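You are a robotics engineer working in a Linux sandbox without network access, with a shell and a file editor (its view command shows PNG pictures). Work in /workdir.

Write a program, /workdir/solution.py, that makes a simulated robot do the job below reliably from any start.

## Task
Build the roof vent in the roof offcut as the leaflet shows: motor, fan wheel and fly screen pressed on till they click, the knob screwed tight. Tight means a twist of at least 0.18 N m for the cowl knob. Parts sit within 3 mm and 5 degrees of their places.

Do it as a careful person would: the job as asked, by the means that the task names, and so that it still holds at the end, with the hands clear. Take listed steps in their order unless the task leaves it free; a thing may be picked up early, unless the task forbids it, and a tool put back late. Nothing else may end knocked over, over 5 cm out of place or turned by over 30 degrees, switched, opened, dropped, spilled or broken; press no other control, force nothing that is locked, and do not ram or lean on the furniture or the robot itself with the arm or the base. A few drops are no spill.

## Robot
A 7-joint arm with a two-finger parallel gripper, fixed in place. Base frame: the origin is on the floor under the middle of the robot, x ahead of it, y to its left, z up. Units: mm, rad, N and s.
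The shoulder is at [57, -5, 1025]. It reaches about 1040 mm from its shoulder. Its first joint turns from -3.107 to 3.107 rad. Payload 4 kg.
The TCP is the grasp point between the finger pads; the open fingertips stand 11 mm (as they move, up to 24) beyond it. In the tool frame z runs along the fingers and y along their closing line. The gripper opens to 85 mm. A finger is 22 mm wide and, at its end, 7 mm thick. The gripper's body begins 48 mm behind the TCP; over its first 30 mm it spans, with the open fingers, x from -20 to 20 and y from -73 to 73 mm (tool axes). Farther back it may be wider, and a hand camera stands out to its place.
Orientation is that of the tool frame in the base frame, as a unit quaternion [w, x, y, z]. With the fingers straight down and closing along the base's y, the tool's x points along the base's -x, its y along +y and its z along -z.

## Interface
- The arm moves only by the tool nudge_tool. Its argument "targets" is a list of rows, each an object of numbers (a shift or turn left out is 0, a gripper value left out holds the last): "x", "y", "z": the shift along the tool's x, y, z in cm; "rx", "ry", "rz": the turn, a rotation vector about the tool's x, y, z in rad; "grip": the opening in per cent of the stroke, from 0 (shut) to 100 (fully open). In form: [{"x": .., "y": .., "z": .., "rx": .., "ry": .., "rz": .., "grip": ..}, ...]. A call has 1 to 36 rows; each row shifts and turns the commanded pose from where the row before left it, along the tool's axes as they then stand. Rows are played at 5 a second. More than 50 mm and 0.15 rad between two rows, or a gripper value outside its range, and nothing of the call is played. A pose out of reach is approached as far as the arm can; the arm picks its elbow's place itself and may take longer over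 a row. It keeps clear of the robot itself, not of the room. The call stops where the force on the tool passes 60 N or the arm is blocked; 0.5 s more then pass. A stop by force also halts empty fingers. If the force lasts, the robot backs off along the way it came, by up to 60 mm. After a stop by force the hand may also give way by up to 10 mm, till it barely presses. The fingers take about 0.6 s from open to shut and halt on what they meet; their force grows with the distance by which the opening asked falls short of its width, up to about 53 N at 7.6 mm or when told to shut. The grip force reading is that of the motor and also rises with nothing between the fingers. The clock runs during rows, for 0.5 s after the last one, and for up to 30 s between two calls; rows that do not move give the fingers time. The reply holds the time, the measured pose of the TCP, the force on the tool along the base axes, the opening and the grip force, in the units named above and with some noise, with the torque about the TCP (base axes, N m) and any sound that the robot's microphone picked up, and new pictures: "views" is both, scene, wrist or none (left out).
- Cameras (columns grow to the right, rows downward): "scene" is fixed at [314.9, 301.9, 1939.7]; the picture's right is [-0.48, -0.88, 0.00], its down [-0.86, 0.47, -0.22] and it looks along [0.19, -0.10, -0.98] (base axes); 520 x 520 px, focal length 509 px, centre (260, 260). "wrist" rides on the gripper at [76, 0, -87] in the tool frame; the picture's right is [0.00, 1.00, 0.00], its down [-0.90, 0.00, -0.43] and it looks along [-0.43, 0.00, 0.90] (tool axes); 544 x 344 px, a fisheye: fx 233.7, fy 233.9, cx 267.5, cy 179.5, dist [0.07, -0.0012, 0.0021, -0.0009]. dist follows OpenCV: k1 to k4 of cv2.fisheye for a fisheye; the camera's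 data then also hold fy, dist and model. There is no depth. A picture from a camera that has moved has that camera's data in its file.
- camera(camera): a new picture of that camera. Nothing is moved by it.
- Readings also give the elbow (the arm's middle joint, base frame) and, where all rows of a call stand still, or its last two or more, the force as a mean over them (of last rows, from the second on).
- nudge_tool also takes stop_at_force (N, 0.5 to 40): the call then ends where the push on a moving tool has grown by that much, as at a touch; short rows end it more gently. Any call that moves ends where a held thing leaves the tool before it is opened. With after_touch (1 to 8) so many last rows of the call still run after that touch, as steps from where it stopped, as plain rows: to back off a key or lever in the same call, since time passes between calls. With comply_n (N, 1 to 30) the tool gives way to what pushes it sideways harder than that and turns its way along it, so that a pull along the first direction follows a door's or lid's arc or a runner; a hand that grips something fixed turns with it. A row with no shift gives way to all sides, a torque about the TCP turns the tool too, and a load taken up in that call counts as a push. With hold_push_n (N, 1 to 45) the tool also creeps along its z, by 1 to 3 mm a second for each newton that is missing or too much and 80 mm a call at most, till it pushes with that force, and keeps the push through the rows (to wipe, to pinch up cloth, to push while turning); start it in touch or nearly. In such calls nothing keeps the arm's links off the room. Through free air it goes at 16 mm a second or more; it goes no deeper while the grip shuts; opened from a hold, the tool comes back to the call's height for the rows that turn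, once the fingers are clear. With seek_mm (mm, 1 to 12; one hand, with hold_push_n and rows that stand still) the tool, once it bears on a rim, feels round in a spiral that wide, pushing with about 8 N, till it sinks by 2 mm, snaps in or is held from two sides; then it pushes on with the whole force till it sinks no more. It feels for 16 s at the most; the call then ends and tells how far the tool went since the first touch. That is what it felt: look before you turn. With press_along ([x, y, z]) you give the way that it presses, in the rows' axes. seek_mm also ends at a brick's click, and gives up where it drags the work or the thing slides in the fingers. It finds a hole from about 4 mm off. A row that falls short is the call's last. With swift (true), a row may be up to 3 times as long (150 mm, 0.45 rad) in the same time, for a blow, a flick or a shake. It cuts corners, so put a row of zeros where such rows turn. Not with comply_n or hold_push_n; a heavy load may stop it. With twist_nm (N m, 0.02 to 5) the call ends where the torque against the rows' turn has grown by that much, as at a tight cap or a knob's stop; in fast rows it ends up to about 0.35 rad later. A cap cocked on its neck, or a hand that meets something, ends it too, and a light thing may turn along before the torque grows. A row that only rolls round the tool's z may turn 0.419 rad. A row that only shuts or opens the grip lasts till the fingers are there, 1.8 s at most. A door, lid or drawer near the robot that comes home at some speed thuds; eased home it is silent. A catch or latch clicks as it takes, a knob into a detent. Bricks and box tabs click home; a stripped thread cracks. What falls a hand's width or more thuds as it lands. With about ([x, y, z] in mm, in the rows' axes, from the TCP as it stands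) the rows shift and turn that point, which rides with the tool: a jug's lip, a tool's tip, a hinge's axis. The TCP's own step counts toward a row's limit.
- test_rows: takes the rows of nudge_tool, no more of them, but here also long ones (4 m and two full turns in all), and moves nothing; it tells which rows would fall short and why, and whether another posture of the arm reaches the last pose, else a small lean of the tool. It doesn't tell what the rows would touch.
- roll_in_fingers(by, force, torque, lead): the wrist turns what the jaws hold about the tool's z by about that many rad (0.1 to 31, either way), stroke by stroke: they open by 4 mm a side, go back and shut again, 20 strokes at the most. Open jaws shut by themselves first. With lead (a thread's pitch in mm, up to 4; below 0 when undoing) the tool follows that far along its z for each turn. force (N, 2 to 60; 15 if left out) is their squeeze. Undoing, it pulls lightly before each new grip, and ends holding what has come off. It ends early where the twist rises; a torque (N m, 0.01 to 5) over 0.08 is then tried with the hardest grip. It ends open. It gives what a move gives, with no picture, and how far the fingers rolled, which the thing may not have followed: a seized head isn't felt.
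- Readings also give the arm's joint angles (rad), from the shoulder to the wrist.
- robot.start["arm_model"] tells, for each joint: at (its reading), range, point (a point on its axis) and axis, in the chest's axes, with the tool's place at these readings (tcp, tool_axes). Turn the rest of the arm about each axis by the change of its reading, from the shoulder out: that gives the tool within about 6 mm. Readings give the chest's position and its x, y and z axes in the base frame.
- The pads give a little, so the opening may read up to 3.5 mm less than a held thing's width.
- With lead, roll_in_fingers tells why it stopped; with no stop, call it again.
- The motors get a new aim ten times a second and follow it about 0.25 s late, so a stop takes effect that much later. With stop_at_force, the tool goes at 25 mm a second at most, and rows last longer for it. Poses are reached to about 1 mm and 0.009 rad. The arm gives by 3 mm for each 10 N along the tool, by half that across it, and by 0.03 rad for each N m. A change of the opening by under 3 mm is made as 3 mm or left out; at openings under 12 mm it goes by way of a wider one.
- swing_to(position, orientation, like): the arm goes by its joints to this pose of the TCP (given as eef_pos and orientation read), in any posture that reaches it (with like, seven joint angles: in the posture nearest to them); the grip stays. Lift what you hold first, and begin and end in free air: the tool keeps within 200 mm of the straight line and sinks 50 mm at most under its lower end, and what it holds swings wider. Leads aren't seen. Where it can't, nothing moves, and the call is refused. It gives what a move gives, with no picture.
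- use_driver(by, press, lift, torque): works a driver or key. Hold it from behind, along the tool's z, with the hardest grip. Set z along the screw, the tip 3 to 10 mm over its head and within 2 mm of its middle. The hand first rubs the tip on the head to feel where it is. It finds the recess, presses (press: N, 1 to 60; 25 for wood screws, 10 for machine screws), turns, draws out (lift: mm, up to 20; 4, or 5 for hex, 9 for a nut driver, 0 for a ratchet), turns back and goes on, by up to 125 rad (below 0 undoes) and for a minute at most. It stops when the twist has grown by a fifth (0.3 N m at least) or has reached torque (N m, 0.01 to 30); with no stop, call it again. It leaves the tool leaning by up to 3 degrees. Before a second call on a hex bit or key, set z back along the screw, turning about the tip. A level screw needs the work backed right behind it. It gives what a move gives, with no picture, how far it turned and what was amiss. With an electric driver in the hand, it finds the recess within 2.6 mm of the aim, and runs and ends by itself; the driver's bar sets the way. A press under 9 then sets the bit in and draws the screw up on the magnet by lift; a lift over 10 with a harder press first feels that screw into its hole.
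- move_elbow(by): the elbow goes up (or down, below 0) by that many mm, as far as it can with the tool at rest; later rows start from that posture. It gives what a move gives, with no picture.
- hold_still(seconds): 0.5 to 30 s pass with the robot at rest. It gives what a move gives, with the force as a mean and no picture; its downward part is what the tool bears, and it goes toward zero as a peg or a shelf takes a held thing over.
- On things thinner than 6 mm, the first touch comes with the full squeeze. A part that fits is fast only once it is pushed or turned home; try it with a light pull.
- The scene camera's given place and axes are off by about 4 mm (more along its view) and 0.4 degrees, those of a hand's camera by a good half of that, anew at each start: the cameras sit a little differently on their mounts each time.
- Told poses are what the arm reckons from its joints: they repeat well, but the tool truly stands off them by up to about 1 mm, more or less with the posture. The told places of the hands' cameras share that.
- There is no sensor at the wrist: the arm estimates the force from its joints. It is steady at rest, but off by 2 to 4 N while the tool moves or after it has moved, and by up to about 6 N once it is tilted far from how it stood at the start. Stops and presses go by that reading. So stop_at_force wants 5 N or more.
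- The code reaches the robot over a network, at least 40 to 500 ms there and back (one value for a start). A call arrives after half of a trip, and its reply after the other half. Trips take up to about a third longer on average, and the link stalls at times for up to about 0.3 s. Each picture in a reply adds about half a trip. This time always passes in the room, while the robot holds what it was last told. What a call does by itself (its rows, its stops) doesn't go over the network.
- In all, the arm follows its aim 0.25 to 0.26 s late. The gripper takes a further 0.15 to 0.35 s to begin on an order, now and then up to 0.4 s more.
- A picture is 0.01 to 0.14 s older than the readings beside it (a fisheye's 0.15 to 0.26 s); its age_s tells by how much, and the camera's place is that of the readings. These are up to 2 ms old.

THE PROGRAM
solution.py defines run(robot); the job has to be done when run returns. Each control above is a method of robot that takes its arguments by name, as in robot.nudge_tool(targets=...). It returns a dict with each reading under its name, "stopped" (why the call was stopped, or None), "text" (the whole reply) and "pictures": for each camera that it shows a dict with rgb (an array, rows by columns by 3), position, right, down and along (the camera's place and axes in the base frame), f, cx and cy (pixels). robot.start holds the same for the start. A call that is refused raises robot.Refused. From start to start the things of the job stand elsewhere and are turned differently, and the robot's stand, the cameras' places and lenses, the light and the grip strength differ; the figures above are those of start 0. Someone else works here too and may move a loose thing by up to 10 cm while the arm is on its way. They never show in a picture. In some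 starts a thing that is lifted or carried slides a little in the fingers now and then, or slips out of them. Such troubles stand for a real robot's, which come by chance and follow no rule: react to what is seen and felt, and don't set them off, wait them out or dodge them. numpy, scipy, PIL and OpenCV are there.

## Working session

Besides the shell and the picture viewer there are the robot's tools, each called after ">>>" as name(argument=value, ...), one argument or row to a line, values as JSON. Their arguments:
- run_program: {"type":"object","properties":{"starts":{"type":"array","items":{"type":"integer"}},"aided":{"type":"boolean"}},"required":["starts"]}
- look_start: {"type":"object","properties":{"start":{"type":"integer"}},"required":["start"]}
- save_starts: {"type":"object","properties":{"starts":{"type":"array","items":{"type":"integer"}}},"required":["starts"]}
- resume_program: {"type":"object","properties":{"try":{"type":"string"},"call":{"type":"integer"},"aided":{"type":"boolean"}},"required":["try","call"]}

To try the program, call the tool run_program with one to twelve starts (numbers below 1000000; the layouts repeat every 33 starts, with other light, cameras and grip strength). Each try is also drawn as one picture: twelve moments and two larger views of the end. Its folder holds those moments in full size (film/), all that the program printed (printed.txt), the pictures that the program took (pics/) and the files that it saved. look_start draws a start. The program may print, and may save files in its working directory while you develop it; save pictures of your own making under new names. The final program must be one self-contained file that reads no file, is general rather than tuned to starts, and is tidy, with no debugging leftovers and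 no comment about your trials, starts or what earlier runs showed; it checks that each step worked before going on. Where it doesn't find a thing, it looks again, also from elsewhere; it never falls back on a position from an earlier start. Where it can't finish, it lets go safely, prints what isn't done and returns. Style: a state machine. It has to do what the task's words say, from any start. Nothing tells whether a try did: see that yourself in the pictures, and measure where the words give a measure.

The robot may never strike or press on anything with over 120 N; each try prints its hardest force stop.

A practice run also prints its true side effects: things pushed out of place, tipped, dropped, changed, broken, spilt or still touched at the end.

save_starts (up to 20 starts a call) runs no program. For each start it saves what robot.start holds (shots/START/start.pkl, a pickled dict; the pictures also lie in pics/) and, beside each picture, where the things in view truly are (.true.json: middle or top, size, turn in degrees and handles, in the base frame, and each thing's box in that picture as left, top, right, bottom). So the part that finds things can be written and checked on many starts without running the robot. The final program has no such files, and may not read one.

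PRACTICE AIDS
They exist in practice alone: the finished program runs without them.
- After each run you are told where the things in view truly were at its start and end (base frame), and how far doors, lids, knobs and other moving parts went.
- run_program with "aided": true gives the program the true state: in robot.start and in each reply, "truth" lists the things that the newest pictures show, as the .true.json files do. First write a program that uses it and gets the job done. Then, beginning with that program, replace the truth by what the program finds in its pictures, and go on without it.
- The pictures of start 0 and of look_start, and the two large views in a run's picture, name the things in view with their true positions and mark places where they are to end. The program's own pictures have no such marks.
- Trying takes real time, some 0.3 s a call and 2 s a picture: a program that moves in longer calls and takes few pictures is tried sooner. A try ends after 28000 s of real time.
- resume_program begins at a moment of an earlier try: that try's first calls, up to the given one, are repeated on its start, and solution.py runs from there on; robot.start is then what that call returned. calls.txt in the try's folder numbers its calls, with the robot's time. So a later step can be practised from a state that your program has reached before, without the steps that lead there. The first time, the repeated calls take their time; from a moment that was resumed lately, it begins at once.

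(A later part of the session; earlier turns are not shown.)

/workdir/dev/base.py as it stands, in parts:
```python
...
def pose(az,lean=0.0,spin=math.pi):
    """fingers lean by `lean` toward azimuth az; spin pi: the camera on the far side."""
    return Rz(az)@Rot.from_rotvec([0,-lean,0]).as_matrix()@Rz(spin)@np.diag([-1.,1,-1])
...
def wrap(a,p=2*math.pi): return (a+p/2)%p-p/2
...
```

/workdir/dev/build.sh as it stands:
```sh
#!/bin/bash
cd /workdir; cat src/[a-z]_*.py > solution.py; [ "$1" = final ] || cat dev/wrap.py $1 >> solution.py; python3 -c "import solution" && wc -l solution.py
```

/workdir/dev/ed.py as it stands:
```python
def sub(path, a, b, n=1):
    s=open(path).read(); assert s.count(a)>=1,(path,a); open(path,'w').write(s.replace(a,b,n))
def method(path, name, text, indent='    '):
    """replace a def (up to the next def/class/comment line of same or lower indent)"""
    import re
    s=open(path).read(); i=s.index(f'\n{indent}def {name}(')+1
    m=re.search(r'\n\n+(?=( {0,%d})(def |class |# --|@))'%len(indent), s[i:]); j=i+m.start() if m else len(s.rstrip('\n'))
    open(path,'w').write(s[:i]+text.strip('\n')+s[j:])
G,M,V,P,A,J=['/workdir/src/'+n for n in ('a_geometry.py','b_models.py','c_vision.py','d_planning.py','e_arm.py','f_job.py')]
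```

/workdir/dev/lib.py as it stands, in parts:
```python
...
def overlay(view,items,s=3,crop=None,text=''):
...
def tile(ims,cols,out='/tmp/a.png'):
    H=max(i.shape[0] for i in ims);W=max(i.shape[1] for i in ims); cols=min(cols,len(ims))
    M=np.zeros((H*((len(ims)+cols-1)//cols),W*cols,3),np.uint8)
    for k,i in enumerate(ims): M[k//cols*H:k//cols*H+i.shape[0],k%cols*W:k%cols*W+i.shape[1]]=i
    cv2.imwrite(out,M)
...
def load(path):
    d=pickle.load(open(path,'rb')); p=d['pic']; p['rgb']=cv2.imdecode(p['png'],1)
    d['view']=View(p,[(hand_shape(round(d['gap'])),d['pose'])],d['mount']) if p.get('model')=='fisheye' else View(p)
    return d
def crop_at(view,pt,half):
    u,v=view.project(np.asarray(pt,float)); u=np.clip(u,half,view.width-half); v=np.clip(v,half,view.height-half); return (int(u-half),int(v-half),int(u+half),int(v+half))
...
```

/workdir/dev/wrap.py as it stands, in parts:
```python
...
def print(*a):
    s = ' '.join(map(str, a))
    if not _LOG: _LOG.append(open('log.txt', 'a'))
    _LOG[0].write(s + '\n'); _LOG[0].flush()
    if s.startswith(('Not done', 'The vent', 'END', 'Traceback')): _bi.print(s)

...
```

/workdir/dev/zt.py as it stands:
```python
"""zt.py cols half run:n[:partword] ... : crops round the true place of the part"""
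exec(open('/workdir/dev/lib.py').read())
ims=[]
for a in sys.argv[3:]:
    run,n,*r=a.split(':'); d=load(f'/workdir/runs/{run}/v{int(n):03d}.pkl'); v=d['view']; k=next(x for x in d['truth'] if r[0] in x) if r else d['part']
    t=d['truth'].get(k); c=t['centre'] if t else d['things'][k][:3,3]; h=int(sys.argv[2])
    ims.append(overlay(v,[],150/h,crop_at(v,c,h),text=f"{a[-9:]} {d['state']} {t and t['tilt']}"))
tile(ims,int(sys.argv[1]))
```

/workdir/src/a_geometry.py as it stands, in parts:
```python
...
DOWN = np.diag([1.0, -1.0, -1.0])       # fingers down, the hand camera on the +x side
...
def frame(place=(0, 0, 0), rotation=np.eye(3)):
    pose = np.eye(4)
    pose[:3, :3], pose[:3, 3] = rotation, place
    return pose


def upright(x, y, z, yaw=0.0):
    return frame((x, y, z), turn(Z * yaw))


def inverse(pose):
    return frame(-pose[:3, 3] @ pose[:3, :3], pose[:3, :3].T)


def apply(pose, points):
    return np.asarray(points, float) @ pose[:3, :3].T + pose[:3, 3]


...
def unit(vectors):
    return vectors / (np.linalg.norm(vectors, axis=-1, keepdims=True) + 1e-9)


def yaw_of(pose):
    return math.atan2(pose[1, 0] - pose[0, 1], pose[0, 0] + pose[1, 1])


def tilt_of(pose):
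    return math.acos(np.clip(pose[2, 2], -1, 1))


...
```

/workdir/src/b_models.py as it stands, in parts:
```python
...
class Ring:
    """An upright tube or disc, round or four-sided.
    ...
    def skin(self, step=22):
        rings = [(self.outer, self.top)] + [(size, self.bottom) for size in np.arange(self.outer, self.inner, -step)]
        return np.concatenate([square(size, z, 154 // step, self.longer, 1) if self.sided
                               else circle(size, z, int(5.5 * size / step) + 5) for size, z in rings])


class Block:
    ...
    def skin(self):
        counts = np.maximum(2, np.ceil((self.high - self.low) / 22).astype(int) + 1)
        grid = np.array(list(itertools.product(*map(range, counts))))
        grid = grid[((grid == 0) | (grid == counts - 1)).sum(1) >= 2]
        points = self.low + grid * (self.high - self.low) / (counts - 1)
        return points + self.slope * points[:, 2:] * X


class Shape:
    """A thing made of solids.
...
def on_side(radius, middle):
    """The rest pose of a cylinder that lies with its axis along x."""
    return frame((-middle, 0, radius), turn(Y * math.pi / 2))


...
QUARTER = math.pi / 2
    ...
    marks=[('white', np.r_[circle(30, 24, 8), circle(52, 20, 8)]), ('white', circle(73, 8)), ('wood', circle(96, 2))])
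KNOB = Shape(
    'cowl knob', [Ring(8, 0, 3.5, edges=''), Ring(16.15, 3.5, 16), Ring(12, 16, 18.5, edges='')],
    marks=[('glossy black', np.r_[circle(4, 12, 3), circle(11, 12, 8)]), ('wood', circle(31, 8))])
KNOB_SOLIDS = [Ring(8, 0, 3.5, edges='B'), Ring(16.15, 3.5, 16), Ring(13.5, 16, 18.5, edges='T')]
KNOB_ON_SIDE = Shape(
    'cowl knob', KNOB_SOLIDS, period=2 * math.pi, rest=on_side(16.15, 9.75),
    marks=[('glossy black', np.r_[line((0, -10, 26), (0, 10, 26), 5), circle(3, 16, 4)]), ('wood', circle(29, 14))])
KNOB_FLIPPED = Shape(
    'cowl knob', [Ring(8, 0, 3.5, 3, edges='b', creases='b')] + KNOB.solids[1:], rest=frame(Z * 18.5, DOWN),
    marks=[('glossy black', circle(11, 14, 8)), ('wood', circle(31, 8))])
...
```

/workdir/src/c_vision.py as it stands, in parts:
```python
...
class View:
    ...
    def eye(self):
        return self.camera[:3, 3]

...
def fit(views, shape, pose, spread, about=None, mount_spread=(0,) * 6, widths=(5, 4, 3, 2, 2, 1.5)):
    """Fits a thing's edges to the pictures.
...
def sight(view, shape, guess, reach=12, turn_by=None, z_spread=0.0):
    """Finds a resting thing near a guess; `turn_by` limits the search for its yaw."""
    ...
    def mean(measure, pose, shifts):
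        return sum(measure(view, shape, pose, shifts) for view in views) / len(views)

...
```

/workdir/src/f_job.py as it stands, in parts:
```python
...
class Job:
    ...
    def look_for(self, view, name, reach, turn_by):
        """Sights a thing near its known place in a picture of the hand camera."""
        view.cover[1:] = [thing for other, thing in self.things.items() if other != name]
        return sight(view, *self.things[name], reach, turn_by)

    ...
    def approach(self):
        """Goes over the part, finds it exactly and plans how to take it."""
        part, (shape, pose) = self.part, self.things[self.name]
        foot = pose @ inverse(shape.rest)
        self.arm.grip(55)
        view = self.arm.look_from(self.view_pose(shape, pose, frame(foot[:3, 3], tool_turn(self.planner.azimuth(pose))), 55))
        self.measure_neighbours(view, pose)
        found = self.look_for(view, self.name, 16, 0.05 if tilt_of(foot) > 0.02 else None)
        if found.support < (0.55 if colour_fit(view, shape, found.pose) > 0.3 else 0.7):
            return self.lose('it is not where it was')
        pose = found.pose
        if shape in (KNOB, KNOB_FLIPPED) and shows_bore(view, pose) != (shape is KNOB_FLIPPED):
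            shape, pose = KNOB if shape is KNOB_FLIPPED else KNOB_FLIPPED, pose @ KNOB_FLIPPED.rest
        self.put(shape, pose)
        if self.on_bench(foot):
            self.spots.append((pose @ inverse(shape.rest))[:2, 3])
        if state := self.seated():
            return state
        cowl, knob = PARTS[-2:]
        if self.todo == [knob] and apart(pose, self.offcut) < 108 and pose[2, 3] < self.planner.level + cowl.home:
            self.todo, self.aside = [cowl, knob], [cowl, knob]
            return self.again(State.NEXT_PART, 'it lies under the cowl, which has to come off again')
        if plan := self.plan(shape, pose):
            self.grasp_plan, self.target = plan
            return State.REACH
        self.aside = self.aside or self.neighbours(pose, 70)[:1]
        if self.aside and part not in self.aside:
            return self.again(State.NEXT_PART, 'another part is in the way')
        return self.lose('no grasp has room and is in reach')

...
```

```bash
cd /workdir; cat > dev/kn2.py <<'E'
exec(open('/workdir/dev/lib.py').read())
fs=[f for f in pickle.load(open('/tmp/kn.pkl','rb')) if '/024' not in f]+['/workdir/runs/024_start112/v108.pkl','/workdir/runs/024_start114/v191.pkl','/workdir/runs/024_start119/v102.pkl']
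ds=[(f,load(f)) for f in fs]; ds=[(f,d) for f,d in ds if d['state']=='approach']
def mk(rb,h1,h2,r3,h3,R=16.1):
    return Shape('cowl knob',[Ring(rb,0,h1,edges='BS' if h1>4 else 'B'),Ring(R,h1,h2),Ring(r3,h2,h3,edges='T')],period=2*math.pi,rest=on_side(16.15,9.5),marks=KNOB_ON_SIDE.marks)
def both(sh,d):
    v=d['view']; p=d['things']['cowl knob']; c=d['truth']['cowl knob']['centre']; y=math.radians(d['truth']['cowl knob']['yaw'])+QUARTER
    r=[]
    for yy in (y,y+math.pi):
        g=upright(c[0],c[1],d['level'],yy)@sh.rest
        r.append(fit([v],sh,g,(3,3,0,0,0,.1),widths=(3,2,2,1.5)))
    return r
if __name__=='__main__':
  for par in [(8,3.5,16,13.5,18.5),(8,5,18,10,19),(8,6,18,10,19),(8,5,17,10,19),(9,5,18,10,19),(8,5,19,5,19.1),(8,6,19,5,19.1),(8,6,17,13,19),(8,6,18,13,19),(9,6,18,13,19),(9,6,19,5,19.1),(8,7,19,5,19.1)]:
    sh=mk(*par); S=np.array([[x.support for x in both(sh,d)] for f,d in ds])
    print(par,'best',S.max(1).mean().round(3),'other',S.min(1).mean().round(3),''.join(map(str,S.argmax(1))))
E
python3 dev/kn2.py; python3 dev/zt.py 6 26 025_start127:137 025_start127:147 025_start132:99 027_start137:149 027_start137:189 027_start139:92 027_start139:122 027_start140:117 027_start142:172 024_start112:108 024_start114:191 024_start119:102
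```

```text
(8, 3.5, 16, 13.5, 18.5) best 0.75 other 0.673 0100110000011110100101101
(8, 5, 18, 10, 19) best 0.852 other 0.58 1011111111000011100011001
(8, 6, 18, 10, 19) best 0.841 other 0.537 1011111111000011100011001
(8, 5, 17, 10, 19) best 0.805 other 0.609 1011111111000011100011001
(9, 5, 18, 10, 19) best 0.868 other 0.581 1011111111000011100011001
(8, 5, 19, 5, 19.1) best 0.764 other 0.563 1011111111000011100011001
(8, 6, 19, 5, 19.1) best 0.803 other 0.527 1011111111000011100011001
(8, 6, 17, 13, 19) best 0.802 other 0.552 1011111111000011100011001
(8, 6, 18, 13, 19) best 0.845 other 0.514 1011111111000011100011001
(9, 6, 18, 13, 19) best 0.845 other 0.53 1011111111000011100011001
(9, 6, 19, 5, 19.1) best 0.764 other 0.532 1011111111000011100011001
(8, 7, 19, 5, 19.1) best 0.723 other 0.522 1011111111000011100011000
```

View /tmp/a.png

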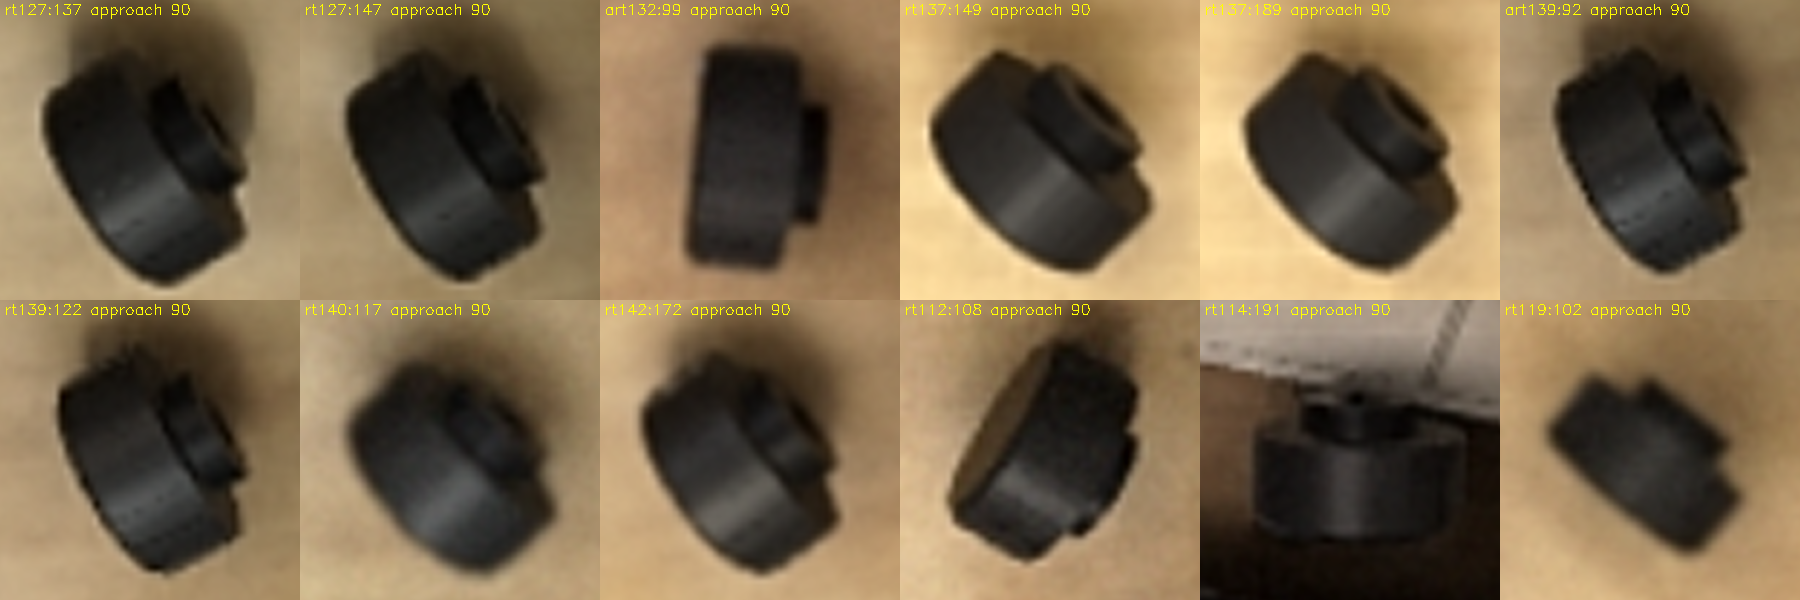

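```bash
cd /workdir; cat > dev/kn3.py <<'E'
__name__='x'
exec(open('/workdir/dev/kn2.py').read())
def mk2(rb,h1,h2,R,e1='BS',cr=''):
    return [Ring(rb,0,h1,edges=e1),Ring(R,h1,h2,creases=cr)]
up=[];fl=[];held=[]
for f in sorted(glob.glob('/workdir/runs/02[57]*/v*.pkl')):
    d=pickle.load(open(f,'rb')); t=d['truth'].get('cowl knob')
    if t and d['part']=='cowl knob' and d['pic'].get('model') and d['state'] in('approach','reach','inspect','align','grasp'):
        L=held if d['held'] is not None and t['tilt']<10 else up if t['tilt']<3 else fl if t['tilt']>177 and d['held'] is None else None
        if L is not None: L.append(f)
up=[load(f) for f in up[::3]]; fl=[load(f) for f in fl[::2]]; held=[load(f) for f in held[::3]]
print(len(up),len(fl),len(held))
def ev(sol,L,flip):
    sh=Shape('k',sol); h=sh.skin[:,2].max(); R=[]
    for d in L:
        c=np.array(d['truth']['cowl knob']['centre']); g=frame(c+Z*9.5,DOWN) if flip else frame(c-Z*9.3)
        if abs(c[2]-859)<1: g[2,3]=d['level']+(h if flip else 0)
        f=fit([d['view']],sh,g,(3,3,0,0,0,0),widths=(3,2,2,1.5)); e=(f.pose[:2,3]-c[:2]); k=d['view'].eye[:2]-c[:2]
        R.append((f.support,np.hypot(*e),e@unit(k)))
    return np.mean(R,0).round(2)
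print('old',ev(KNOB.solids,up,0),ev(KNOB_FLIPPED.solids,fl,1),ev(KNOB.solids,held,0))
for par in [(9,5,18,16.1),(9,5,18.3,16.1),(9,5,18.6,16.1),(9,5.5,18.3,16.1),(9,4.5,18.3,16.1),(8.5,5,18.3,16.1),(9.5,5,18.3,16.1),(9,5,18.3,16.3),(9,5,18.3,15.9),(9,5,18.3,16.1,'B'),(9,5,18.3,16.1,'')]:
    sol=mk2(*par); sh=Shape('cowl knob',sol,period=2*math.pi,rest=on_side(16.15,9.5),marks=KNOB_ON_SIDE.marks); S=np.array([[x.support for x in both(sh,d)] for f,d in ds])
    print(par,'best',S.max(1).mean().round(3),'other',S.min(1).mean().round(3),'margin',np.abs(S[:,0]-S[:,1]).min().round(2),ev(sol,up,0),ev(sol,fl,1),ev(sol,held,0))
E
python3 dev/kn3.py
```

```text
33 36 18
old [ 0.98  0.93 -0.58] [0.83 0.65 0.33] [ 0.99  1.04 -0.84]
(9, 5, 18, 16.1) best 0.877 other 0.569 margin 0.08 [0.92 0.82 0.34] [ 0.88  0.61 -0.31] [0.63 0.52 0.17]
(9, 5, 18.3, 16.1) best 0.843 other 0.571 margin 0.06 [0.85 0.85 0.36] [ 0.88  0.58 -0.23] [0.56 0.48 0.05]
(9, 5, 18.6, 16.1) best 0.816 other 0.559 margin 0.03 [0.79 0.88 0.34] [ 0.88  0.56 -0.15] [0.58 0.49 0.04]
(9, 5.5, 18.3, 16.1) best 0.864 other 0.539 margin 0.08 [0.91 0.89 0.51] [ 0.88  0.64 -0.35] [0.62 0.66 0.35]
(9, 4.5, 18.3, 16.1) best 0.811 other 0.587 margin 0.03 [0.81 0.81 0.28] [ 0.88  0.55 -0.12] [ 0.58  0.54 -0.24]
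(8.5, 5, 18.3, 16.1) best 0.848 other 0.574 margin 0.04 [0.85 0.85 0.36] [ 0.84  0.61 -0.25] [0.56 0.48 0.05]
(9.5, 5, 18.3, 16.1) best 0.813 other 0.565 margin 0.05 [0.85 0.85 0.36] [ 0.84  0.56 -0.19] [0.56 0.48 0.05]
(9, 5, 18.3, 16.3) best 0.806 other 0.559 margin 0.02 [0.69 0.86 0.03] [ 0.88  0.61 -0.22] [ 0.58  0.54 -0.12]
(9, 5, 18.3, 15.9) best 0.883 other 0.567 margin 0.06 [0.97 0.89 0.57] [ 0.87  0.59 -0.28] [0.75 0.67 0.35]
(9, 5, 18.3, 16.1, 'B') best 0.839 other 0.567 margin 0.08 [0.85 0.85 0.36] [ 0.89  0.58 -0.23] [0.56 0.48 0.05]
(9, 5, 18.3, 16.1, '') best 0.856 other 0.51 margin 0.13 [0.85 0.85 0.36] [ 0.97  0.58 -0.22] [0.56 0.48 0.05]
```

```bash
cd /workdir; sed -i 's/^for par in .*/for par in [(9,5,18,16.0,""),(9,5.5,18,16.0,""),(9,5.5,18,15.9,""),(9,5.3,17.8,16.0,""),(9,5.3,17.8,15.8,""),(9,5.5,18,15.8,""),(9,5.5,18,15.9,"B"),(9,5.5,18,15.9,"BS"),(9,5.5,17.5,15.9,"B"),(9,6,18,15.9,"B")]:/' dev/kn3.py; python3 dev/kn3.py
```

```text
33 36 18
old [ 0.98  0.93 -0.58] [0.83 0.65 0.33] [ 0.99  1.04 -0.84]
(9, 5, 18, 16.0, '') best 0.916 other 0.513 margin 0.18 [0.97 0.85 0.44] [ 0.96  0.62 -0.32] [0.77 0.64 0.24]
(9, 5.5, 18, 16.0, '') best 0.945 other 0.503 margin 0.21 [0.98 0.88 0.54] [ 0.95  0.69 -0.43] [0.93 0.79 0.52]
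(9, 5.5, 18, 15.9, '') best 0.964 other 0.493 margin 0.21 [0.98 0.88 0.56] [ 0.94  0.68 -0.43] [0.96 0.85 0.6 ]
(9, 5.3, 17.8, 16.0, '') best 0.946 other 0.52 margin 0.14 [0.98 0.84 0.43] [ 0.95  0.68 -0.43] [0.95 0.73 0.4 ]
(9, 5.3, 17.8, 15.8, '') best 0.968 other 0.506 margin 0.12 [0.98 0.84 0.45] [ 0.89  0.65 -0.4 ] [0.98 0.79 0.51]
(9, 5.5, 18, 15.8, '') best 0.972 other 0.487 margin 0.25 [0.98 0.88 0.57] [ 0.89  0.65 -0.4 ] [0.99 0.88 0.64]
(9, 5.5, 18, 15.9, 'B') best 0.916 other 0.534 margin 0.19 [0.98 0.88 0.56] [ 0.87  0.68 -0.44] [0.96 0.85 0.6 ]
(9, 5.5, 18, 15.9, 'BS') best 0.916 other 0.534 margin 0.21 [0.98 0.88 0.56] [ 0.86  0.68 -0.44] [0.96 0.85 0.6 ]
(9, 5.5, 17.5, 15.9, 'B') best 0.899 other 0.544 margin 0.14 [0.98 0.81 0.38] [ 0.85  0.74 -0.55] [0.98 0.74 0.43]
(9, 6, 18, 15.9, 'B') best 0.855 other 0.52 margin 0.05 [0.98 0.92 0.66] [ 0.85  0.72 -0.52] [0.98 0.98 0.78]
```

```bash
cd /workdir; cat > /tmp/e.py <<'E'
exec(open('/workdir/dev/ed.py').read())
sub(M,"""KNOB = Shape(
    'cowl knob', [Ring(8, 0, 3.5, edges=''), Ring(16.15, 3.5, 16), Ring(12, 16, 18.5, edges='')],
""","""KNOB_SOLIDS = [Ring(9, 0, 5.3, edges=''), Ring(15.9, 5.3, 17.8), Ring(10, 17.8, 18.5, edges='')]
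KNOB = Shape(
    'cowl knob', KNOB_SOLIDS,
""")
sub(M,"""KNOB_SOLIDS = [Ring(8, 0, 3.5, edges='B'), Ring(16.15, 3.5, 16), Ring(13.5, 16, 18.5, edges='T')]
""","")
sub(M,"rest=on_side(16.15, 9.75)","rest=on_side(16, 11)")
sub(M,"[Ring(8, 0, 3.5, 3, edges='b', creases='b')] + KNOB.solids[1:]","[Ring(9, 0, 5.3, 3, edges='b', creases='b')] + KNOB_SOLIDS[1:]")
E
python3 /tmp/e.py; cat > dev/kn4.py <<'E'
__name__='x'
exec(open('/workdir/dev/kn2.py').read())
for f,d in ds:
    c=d['truth']['cowl knob']['centre']; g=upright(c[0]+5,c[1]-4,d['level'],1.0)@KNOB_ON_SIDE.rest
    s=sight(d['view'],KNOB_ON_SIDE,g,16); b=both(KNOB_ON_SIDE,d); b=max(b,key=lambda x:x.support)
    print(f[-18:],round(s.support,2),round(math.degrees(wrap(yaw_of(s.pose@inverse(KNOB_ON_SIDE.rest))-yaw_of(b.pose@inverse(KNOB_ON_SIDE.rest))))),(apply(s.pose,Z*9.3)-c).round(1))
E
python3 dev/kn4.py
```

```text
_start127/v137.pkl 0.97 0 [-0.4  0.   0.1]
_start127/v147.pkl 0.97 0 [-0.4 -0.   0.1]
_start127/v157.pkl 0.93 1 [0.5 0.7 0.1]
_start127/v167.pkl 0.97 0 [ 0.  -0.   0.1]
_start132/v099.pkl 0.98 0 [-0.2 -0.3  0.3]
_start132/v103.pkl 0.98 0 [-0.1 -0.2  0.3]
_start137/v149.pkl 1.0 0 [0.2 0.2 0.3]
_start137/v159.pkl 0.97 0 [-0.2 -0.1  0.3]
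_start137/v169.pkl 1.0 0 [ 0.3 -0.1  0.3]
_start137/v179.pkl 1.0 0 [-0.2  0.4  0.3]
_start137/v189.pkl 1.0 0 [ 0.6 -0.4  0.3]
_start139/v092.pkl 0.97 0 [ 0.5 -1.2 -0.1]
_start139/v102.pkl 0.97 0 [ 0.1 -0.9 -0.1]
_start139/v112.pkl 0.97 0 [ 0.5 -0.5 -0.1]
_start139/v122.pkl 0.97 0 [ 0.6 -0.6 -0.1]
_start140/v077.pkl 0.88 0 [ 0.3 -0.9 -0. ]
_start140/v087.pkl 0.95 0 [-0.2 -0.7 -0. ]
_start140/v097.pkl 1.0 0 [-0.2 -0.4 -0. ]
_start140/v107.pkl 0.96 -180 [-3.3  2.6 -0. ]
_start140/v117.pkl 0.97 0 [-0.2 -0.7 -0. ]
_start142/v172.pkl 0.97 0 [0.7 0.2 0.1]
_start142/v182.pkl 0.97 0 [ 0.  -0.4  0.1]
_start112/v108.pkl 0.94 0 [ 0.1  0.7 -0.3]
_start114/v191.pkl 0.75 -179 [0.6 0.1 0.5]
_start119/v102.pkl 1.0 0 [-0.5  0.8 -0.2]
```

```bash
cd /workdir; cat > dev/kn5.py <<'E'
__name__='x'
exec(open('/workdir/dev/kn2.py').read())
ims=[]
for f,d in ds:
  if f.endswith(('140/v107.pkl','114/v191.pkl')):
    c=d['truth']['cowl knob']['centre']; g=upright(c[0]+5,c[1]-4,d['level'],1.0)@KNOB_ON_SIDE.rest
    s=sight(d['view'],KNOB_ON_SIDE,g,16)
    for x in [s]+both(KNOB_ON_SIDE,d): ims.append(overlay(d['view'],[(KNOB_ON_SIDE,x.pose)],7,crop_at(d['view'],c,28),f'{x.support:.2f} {x.count}'))
tile(ims,3)
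E
python3 dev/kn5.py
```

```text
(no output)
```

View /tmp/a.png

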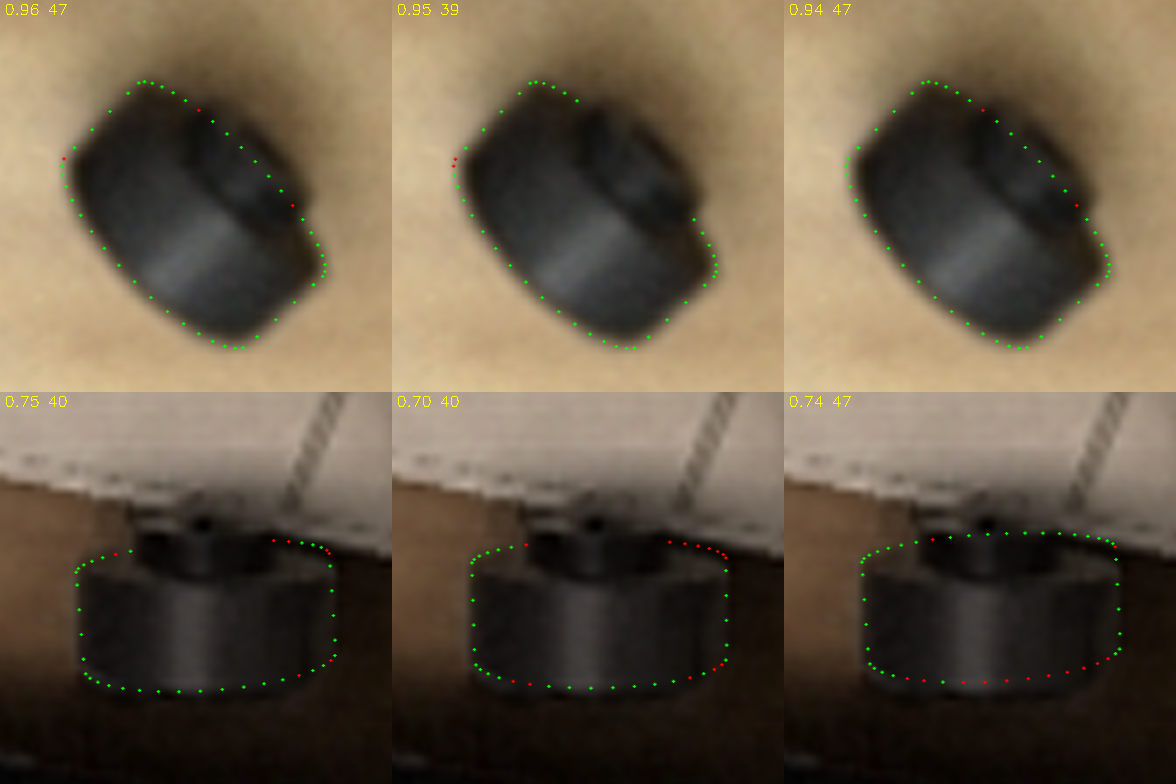

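```bash
cd /workdir; cat > /tmp/e.py <<'E'
exec(open('/workdir/dev/ed.py').read())
sub(J,"""        found = self.look_for(view, self.name, 16, 0.05 if tilt_of(foot) > 0.02 else None)
""","""        # From one side the two ends of the lying knob look too much alike, so its known heading is kept.
        found = self.look_for(view, self.name, 16, 0.05 if tilt_of(foot) > 0.02 else 0.5 if shape is KNOB_ON_SIDE else None)
""")
E
python3 /tmp/e.py; dev/build.sh; cat dev/sum.sh
```

```text
1857 solution.py
#!/bin/bash
# sum.sh RUNPREFIX [width] [lines]
for d in /workdir/runs/$1*; do echo "#### $(basename $d)"; awk '/^== /{st=$2 " " $4 " c" $NF} /^[a-zA-Z]/{l=$0; sub(/^[a-z]+ [a-z]+: /,"",l); if (l !~ /slipped out|^END/) print st " > " l} /REFUSED|force on the tool passed|blocked/{print st " :: " substr($0,7,330)} /left the tool/ && !/gap 3[0-9]/{print st " :: REAL SLIP"}' $d/log.txt | sed 's/\.0\b//g; s/  */ /g' | cut -c1-${2:-200} | head -${3:-30}; done
```

>>> run_program(
  starts=[199,200,201,202,203,204,205,206,207,208,209,210],
  aided=true,
)

```text
start 199: the program ran to its end; ended at 680 s after 351 calls; force stops 0; side effects: none; picture: runs/028_start199/film.png
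truly, at the start (base frame, mm): square seal middle [358.0, 555.0, 854.0], turned 105.0 degrees; vent body middle [597.0, 614.0, 876.0], turned 121.0 degrees; vent cowl middle [680.0, -103.0, 870.0], turned 139.0 degrees; fan motor middle [369.0, 136.0, 864.0], turned 158.0 degrees; fan wheel middle [314.0, 296.0, 861.0], turned -46.0 degrees; fly screen middle [375.0, 31.0, 886.0], turned 178.0 degrees; cowl knob middle [510.0, -72.0, 859.0], turned 41.0 degrees; roof offcut middle [515.0, 250.0, 870.0], turned -90.0 degrees
truly, at the end (base frame, mm): vent body middle [515.0, 250.0, 908.0], turned 89.0 degrees; vent cowl middle [515.0, 251.0, 967.0], turned -175.0 degrees; cowl knob middle [515.0, 250.0, 997.0], turned 67.0 degrees; roof offcut middle [515.0, 250.0, 870.0], turned -90.0 degrees; vent leaflet middle [735.0, 266.0, 983.0], turned -89.0 degrees
The vent is built.
END t 679.8 calls 351 pictures 75

start 200: the program ran to its end; ended at 664 s after 361 calls; force stops 0; side effects: none; picture: runs/028_start200/film.png
truly, at the start (base frame, mm): square seal middle [529.0, 380.0, 854.0], turned 152.0 degrees; vent body middle [749.0, 499.0, 876.0], turned -122.0 degrees; vent cowl middle [642.0, -102.0, 870.0], turned 89.0 degrees; fan motor middle [481.0, 43.0, 864.0], turned 73.0 degrees; fan wheel middle [463.0, 148.0, 861.0], turned 8.0 degrees; fly screen middle [505.0, -276.0, 886.0], turned 178.0 degrees; cowl knob middle [502.0, -43.0, 859.0], turned 140.0 degrees; roof offcut middle [665.0, 150.0, 870.0], turned -90.0 degrees
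truly, at the end (base frame, mm): vent body middle [665.0, 150.0, 908.0], turned 179.0 degrees; vent cowl middle [664.0, 150.0, 967.0], turned 112.0 degrees; cowl knob middle [665.0, 150.0, 997.0], turned 142.0 degrees; roof offcut middle [665.0, 150.0, 870.0], turned -90.0 degrees; vent leaflet middle [896.0, 169.0, 983.0], turned -90.0 degrees
The vent is built.
END t 663.5 calls 361 pictures 70

start 201: the program ran to its end; ended at 668 s after 367 calls; force stops 0; side effects: none; picture: runs/028_start201/film.png
truly, at the start (base frame, mm): square seal middle [548.0, 403.0, 854.0], turned -162.0 degrees; vent body middle [853.0, 505.0, 876.0], turned 125.0 degrees; vent cowl middle [739.0, -147.0, 870.0], turned -82.0 degrees; fan motor middle [690.0, 339.0, 864.0], turned -34.0 degrees; fan wheel middle [498.0, 167.0, 861.0], turned 112.0 degrees; fly screen middle [551.0, -111.0, 886.0], turned -87.0 degrees; cowl knob middle [497.0, -209.0, 859.0], turned 129.0 degrees
truly, at the end (base frame, mm): vent body middle [715.0, 150.0, 908.0], turned 89.0 degrees; vent cowl middle [715.0, 150.0, 967.0], turned -61.0 degrees; cowl knob middle [715.0, 150.0, 997.0], turned 147.0 degrees; roof offcut middle [715.0, 150.0, 870.0], turned -90.0 degrees; vent leaflet middle [949.0, 150.0, 983.0], turned -90.0 degrees
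The vent is built.
END t 667.6 calls 367 pictures 79

start 202: the program ran to its end; ended at 783 s after 349 calls; force stops 0; side effects: none; picture: runs/028_start202/film.png
truly, at the start (base frame, mm): square seal middle [534.0, 495.0, 854.0], turned -95.0 degrees; vent body middle [701.0, 517.0, 876.0], turned -94.0 degrees; vent cowl middle [700.0, 0.0, 870.0], turned -90.0 degrees; fan motor middle [710.0, -149.0, 864.0], turned 13.0 degrees; fan wheel middle [490.0, 342.0, 861.0], turned 72.0 degrees; fly screen middle [517.0, 46.0, 886.0], turned 94.0 degrees; cowl knob middle [530.0, -147.0, 859.0], turned 70.0 degrees
truly, at the end (base frame, mm): vent body middle [665.0, 250.0, 908.0], turned -91.0 degrees; vent cowl middle [664.0, 251.0, 967.0], turned -68.0 degrees; cowl knob middle [665.0, 250.0, 997.0], turned 92.0 degrees; roof offcut middle [665.0, 250.0, 870.0], turned -90.0 degrees; vent leaflet middle [896.0, 257.0, 983.0], turned -90.0 degrees
The vent is built.
END t 782.8 calls 349 pictures 71

start 203: the program ran to its end; ended at 708 s after 424 calls; force stops 0; side effects: none; picture: runs/028_start203/film.png
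truly, at the start (base frame, mm): square seal middle [467.0, 425.0, 854.0], turned 88.0 degrees; vent body middle [691.0, 577.0, 876.0], turned 40.0 degrees; vent cowl middle [685.0, -163.0, 870.0], turned 172.0 degrees; fan motor middle [616.0, 411.0, 864.0], turned -54.0 degrees; fan wheel middle [438.0, 122.0, 861.0], turned -39.0 degrees; fly screen middle [474.0, -17.0, 886.0], turned 3.0 degrees; cowl knob middle [512.0, -163.0, 859.0], turned 4.0 degrees
truly, at the end (base frame, mm): vent body middle [615.0, 200.0, 908.0], turned -1.0 degrees; vent cowl middle [616.0, 200.0, 967.0], turned -144.0 degrees; cowl knob middle [615.0, 200.0, 997.0], turned 32.0 degrees; roof offcut middle [615.0, 200.0, 870.0], turned -90.0 degrees; vent leaflet middle [835.0, 200.0, 983.0], turned -88.0 degrees
The vent is built.
END t 707.9 calls 424 pictures 84

start 204: the program ran to its end; ended at 67 s after 22 calls; force stops 0; side effects: none; picture: runs/028_start204/film.png
truly, at the start (base frame, mm): square seal middle [458.0, 351.0, 854.0], turned 179.0 degrees; vent body middle [648.0, 393.0, 876.0], turned -102.0 degrees; vent cowl middle [771.0, -261.0, 870.0], turned -91.0 degrees; fan motor middle [582.0, -86.0, 864.0], turned 44.0 degrees; fan wheel middle [428.0, 114.0, 861.0], turned -156.0 degrees; fly screen middle [427.0, -127.0, 886.0], turned 26.0 degrees; cowl knob middle [519.0, -311.0, 859.0], turned -164.0 degrees
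truly, at the end (base frame, mm): square seal middle [458.0, 351.0, 854.0], turned 179.0 degrees; vent body middle [648.0, 393.0, 876.0], turned -102.0 degrees; vent cowl middle [771.0, -261.0, 870.0], turned -91.0 degrees; fan motor middle [582.0, -86.0, 864.0], turned 44.0 degrees; fan wheel middle [428.0, 114.0, 861.0], turned -156.0 degrees; fly screen middle [427.0, -127.0, 886.0], turned 26.0 degrees; cowl knob middle [519.0, -311.0, 859.0], turned -164.0 degrees
Not done (the offcut and the leaflet were not both found): square seal, vent body, fan motor, fan wheel, fly screen, vent cowl, cowl knob.
END t 66.9 calls 22 pictures 10

start 205: the program ran to its end; ended at 584 s after 335 calls; force stops 0; side effects: none; picture: runs/028_start205/film.png
truly, at the start (base frame, mm): square seal middle [469.0, 400.0, 854.0], turned -168.0 degrees; vent body middle [679.0, 513.0, 876.0], turned -58.0 degrees; vent cowl middle [633.0, -107.0, 870.0], turned -94.0 degrees; fan motor middle [546.0, -263.0, 864.0], turned -65.0 degrees; fan wheel middle [420.0, 145.0, 861.0], turned -46.0 degrees; fly screen middle [462.0, -58.0, 886.0], turned -95.0 degrees; cowl knob middle [408.0, -211.0, 859.0], turned -132.0 degrees; roof offcut middle [615.0, 150.0, 870.0], turned -90.0 degrees
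truly, at the end (base frame, mm): vent body middle [614.0, 151.0, 908.0], turned -90.0 degrees; vent cowl middle [614.0, 151.0, 967.0], turned -72.0 degrees; cowl knob middle [614.0, 151.0, 997.0], turned -94.0 degrees; roof offcut middle [615.0, 150.0, 870.0], turned -90.0 degrees; vent leaflet middle [849.0, 150.0, 983.0], turned -90.0 degrees
The vent is built.
END t 583.6 calls 335 pictures 69

start 206: the program ran to its end; ended at 627 s after 315 calls; force stops 0; side effects: none; picture: runs/028_start206/film.png
truly, at the start (base frame, mm): square seal middle [571.0, 460.0, 854.0], turned 109.0 degrees; vent body middle [811.0, 486.0, 876.0], turned 2.0 degrees; vent cowl middle [654.0, -217.0, 870.0], turned -151.0 degrees; fan motor middle [508.0, 141.0, 864.0], turned -123.0 degrees; fan wheel middle [480.0, 295.0, 861.0], turned 22.0 degrees; fly screen middle [463.0, -143.0, 886.0], turned 95.0 degrees; cowl knob middle [455.0, 12.0, 859.0], turned -25.0 degrees
truly, at the end (base frame, mm): vent body middle [665.0, 150.0, 908.0], turned -1.0 degrees; vent cowl middle [665.0, 151.0, 967.0], turned -130.0 degrees; cowl knob middle [665.0, 150.0, 997.0], turned -18.0 degrees; roof offcut middle [665.0, 150.0, 870.0], turned -90.0 degrees; vent leaflet middle [899.0, 150.0, 983.0], turned -90.0 degrees
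The vent is built.
END t 627.1 calls 315 pictures 64

start 207: the program ran to its end; ended at 679 s after 370 calls; force stops 0; side effects: none; picture: runs/028_start207/film.png
truly, at the start (base frame, mm): square seal middle [539.0, 525.0, 854.0], turned 174.0 degrees; vent body middle [749.0, 490.0, 876.0], turned 67.0 degrees; vent cowl middle [671.0, -64.0, 870.0], turned -87.0 degrees; fan motor middle [469.0, 213.0, 864.0], turned -148.0 degrees; fan wheel middle [510.0, 369.0, 861.0], turned 156.0 degrees; fly screen middle [476.0, -166.0, 886.0], turned 52.0 degrees; cowl knob middle [443.0, -315.0, 859.0], turned -94.0 degrees; roof offcut middle [665.0, 150.0, 870.0], turned -90.0 degrees
truly, at the end (base frame, mm): vent body middle [665.0, 150.0, 908.0], turned 89.0 degrees; vent cowl middle [665.0, 149.0, 967.0], turned -65.0 degrees; cowl knob middle [665.0, 150.0, 997.0], turned -40.0 degrees; roof offcut middle [665.0, 150.0, 870.0], turned -90.0 degrees; vent leaflet middle [899.0, 150.0, 983.0], turned -90.0 degrees
The vent is built.
END t 678.9 calls 370 pictures 74

start 208: the program ran to its end; ended at 709 s after 361 calls; force stops 0; side effects: none; picture: runs/028_start208/film.png
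truly, at the start (base frame, mm): square seal middle [503.0, 429.0, 854.0], turned -106.0 degrees; vent body middle [706.0, 508.0, 876.0], turned 53.0 degrees; vent cowl middle [681.0, -109.0, 870.0], turned -79.0 degrees; fan motor middle [487.0, 23.0, 864.0], turned 12.0 degrees; fan wheel middle [476.0, 130.0, 861.0], turned -170.0 degrees; fly screen middle [487.0, -94.0, 886.0], turned -131.0 degrees; cowl knob middle [522.0, -226.0, 859.0], turned 157.0 degrees; roof offcut middle [665.0, 150.0, 870.0], turned -90.0 degrees
truly, at the end (base frame, mm): square seal middle [665.0, 150.0, 894.0], turned 180.0 degrees; vent body middle [665.0, 150.0, 908.0], turned -1.0 degrees; vent cowl middle [665.0, 151.0, 967.0], turned -60.0 degrees; cowl knob middle [665.0, 150.0, 997.0], turned -166.0 degrees; roof offcut middle [665.0, 150.0, 870.0], turned -90.0 degrees; vent leaflet middle [899.0, 150.0, 983.0], turned -90.0 degrees
The vent is built.
END t 709.2 calls 361 pictures 75

start 209: the program ran to its end; ended at 720 s after 346 calls; force stops 0; side effects: none; picture: runs/028_start209/film.png
truly, at the start (base frame, mm): square seal middle [554.0, 444.0, 854.0], turned -5.0 degrees; vent body middle [769.0, 479.0, 876.0], turned -59.0 degrees; vent cowl middle [682.0, -72.0, 870.0], turned -88.0 degrees; fan motor middle [584.0, -226.0, 864.0], turned 14.0 degrees; fan wheel middle [483.0, 54.0, 861.0], turned 174.0 degrees; fly screen middle [474.0, -271.0, 886.0], turned -168.0 degrees; cowl knob middle [487.0, -81.0, 859.0], turned -20.0 degrees; roof offcut middle [665.0, 150.0, 870.0], turned -90.0 degrees
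truly, at the end (base frame, mm): square seal middle [665.0, 150.0, 894.0], turned -90.0 degrees; vent body middle [665.0, 150.0, 908.0], turned -91.0 degrees; vent cowl middle [666.0, 150.0, 967.0], turned -67.0 degrees; fly screen middle [665.0, 150.0, 962.0], turned -125.0 degrees; cowl knob middle [665.0, 150.0, 997.0], turned -8.0 degrees; roof offcut middle [665.0, 150.0, 870.0], turned -90.0 degrees; vent leaflet middle [899.0, 150.0, 983.0], turned -90.0 degrees
The vent is built.
END t 719.7 calls 346 pictures 71

start 210: the program ran to its end; ended at 642 s after 339 calls; force stops 0; side effects: none; picture: runs/028_start210/film.png
truly, at the start (base frame, mm): square seal middle [445.0, 429.0, 854.0], turned -86.0 degrees; vent body middle [633.0, 400.0, 876.0], turned -1.0 degrees; vent cowl middle [626.0, -61.0, 870.0], turned -91.0 degrees; fan motor middle [467.0, 223.0, 864.0], turned 110.0 degrees; fan wheel middle [440.0, 87.0, 861.0], turned 75.0 degrees; fly screen middle [414.0, -67.0, 886.0], turned 92.0 degrees; cowl knob middle [652.0, -229.0, 859.0], turned 62.0 degrees; roof offcut middle [615.0, 150.0, 870.0], turned -90.0 degrees
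truly, at the end (base frame, mm): vent body middle [615.0, 150.0, 908.0], turned -1.0 degrees; vent cowl middle [616.0, 150.0, 967.0], turned -69.0 degrees; cowl knob middle [615.0, 150.0, 997.0], turned 72.0 degrees; roof offcut middle [615.0, 150.0, 870.0], turned -90.0 degrees; vent leaflet middle [849.0, 150.0, 983.0], turned -90.0 degrees
The vent is built.
END t 641.5 calls 339 pictures 70
```

```bash
cd /workdir; dev/sum.sh 028 170 8; cat dev/show.py; python3 dev/show.py 4 0.9 $(for i in 1 2 3 4 5 6 7 8; do echo 028_start204:$i; done)
```

```text
#### 028_start199
reach screen c194 > it has been moved
approach screen c197 > it is not where it was
locate screen c200 > FOUND v053 APPROACH c[320.7 -44.5 885.9] yaw 0 tilt 0 | true [321, -45, 886] yaw 178 tilt 0 err [-0.3 0.5 -0.1]
finish knob c349 > The vent is built.
#### 028_start200
reach motor c78 > it has been moved
approach motor c81 > it is not where it was
locate motor c84 > FOUND v027 APPROACH c[458.2 -18.8 864.3] yaw 73.7 tilt 90 | true [458, -20, 864] yaw 163 tilt 90 err [0.2 1.2 0.3]
finish knob c359 > The vent is built.
#### 028_start201
align wheel c176 > it sits badly in the fingers
locate wheel c181 > FOUND v049 APPROACH c[686.6 342.6 860.7] yaw -6.3 tilt 0 | true [686, 343, 861] yaw 114 tilt 0 err [ 0.6 -0.4 -0.3]
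finish knob c365 > The vent is built.
#### 028_start202
set_down motor c133 > it did not go onto its seat
finish knob c347 > The vent is built.
#### 028_start203
grasp seal c31 :: REAL SLIP
locate seal c36 > FOUND v013 APPROACH c[466.2 426.7 853.9] yaw -1.4 tilt 0 | true [466, 427, 854] yaw 88 tilt 0 err [ 0.2 -0.3 -0.1]
carry body c83 :: REAL SLIP
locate body c86 > FOUND v027 NEXT_PART c[686.9 524.3 876. ] yaw 46.7 tilt 0 | true [687, 524, 876] yaw 46 tilt 0 err [-0.1 0.3 0. ]
finish knob c422 > The vent is built.
#### 028_start204
give_up call c20 > Not done (the offcut and the leaflet were not both found): square seal, vent body, fan motor, fan wheel, fly screen, vent cowl, cowl knob.
#### 028_start205
finish knob c333 > The vent is built.
#### 028_start206
finish knob c313 > The vent is built.
#### 028_start207
approach wheel c157 > it is not where it was
locate wheel c160 > FOUND v043 APPROACH c[597.1 339.2 860.9] yaw 36.5 tilt 0 | true [597, 339, 861] yaw 156 tilt 0 err [ 0.1 0.2 -0.1]
finish knob c368 > The vent is built.
#### 028_start208
grasp motor c80 :: REAL SLIP
locate motor c86 > FOUND v027 APPROACH c[479.3 21.5 864. ] yaw 12.1 tilt 90 | true [479, 21, 864] yaw -79 tilt 90 err [ 0.3 0.5 -0. ]
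finish knob c359 > The vent is built.
#### 028_start209
finish knob c344 > The vent is built.
#### 028_start210
grasp cowl c228 :: REAL SLIP
locate cowl c234 > FOUND v056 APPROACH c[625.4 -62.1 870.4] yaw 0 tilt 0 | true [625, -61, 870] yaw -91 tilt 0 err [ 0.4 -1.1 0.4]
finish knob c337 > The vent is built.
"""show.py cols scale run:n[:part,part] ... : overlays of believed poses"""
exec(open('/workdir/dev/lib.py').read())
ims=[]
for a in sys.argv[3:]:
    run,n,*r=a.split(':'); d=load(f'/workdir/runs/{run}/v{int(n):03d}.pkl'); v=d['view']
    names=[k for k in d['things'] if r and any(x in k for x in r[0].split(','))]
    items=[(MOTOR_ON_SIDE if k=='fan motor' and tilt_of(d['things'][k])>1 else SHAPES[k],d['pose']@d['held'] if k==d['part'] and d['held'] is not None else d['things'][k]) for k in names]
    ims.append(overlay(v,items,float(sys.argv[2]),text=f"{a} {d['state']} {d['part']}"))
tile(ims,int(sys.argv[1]))
```

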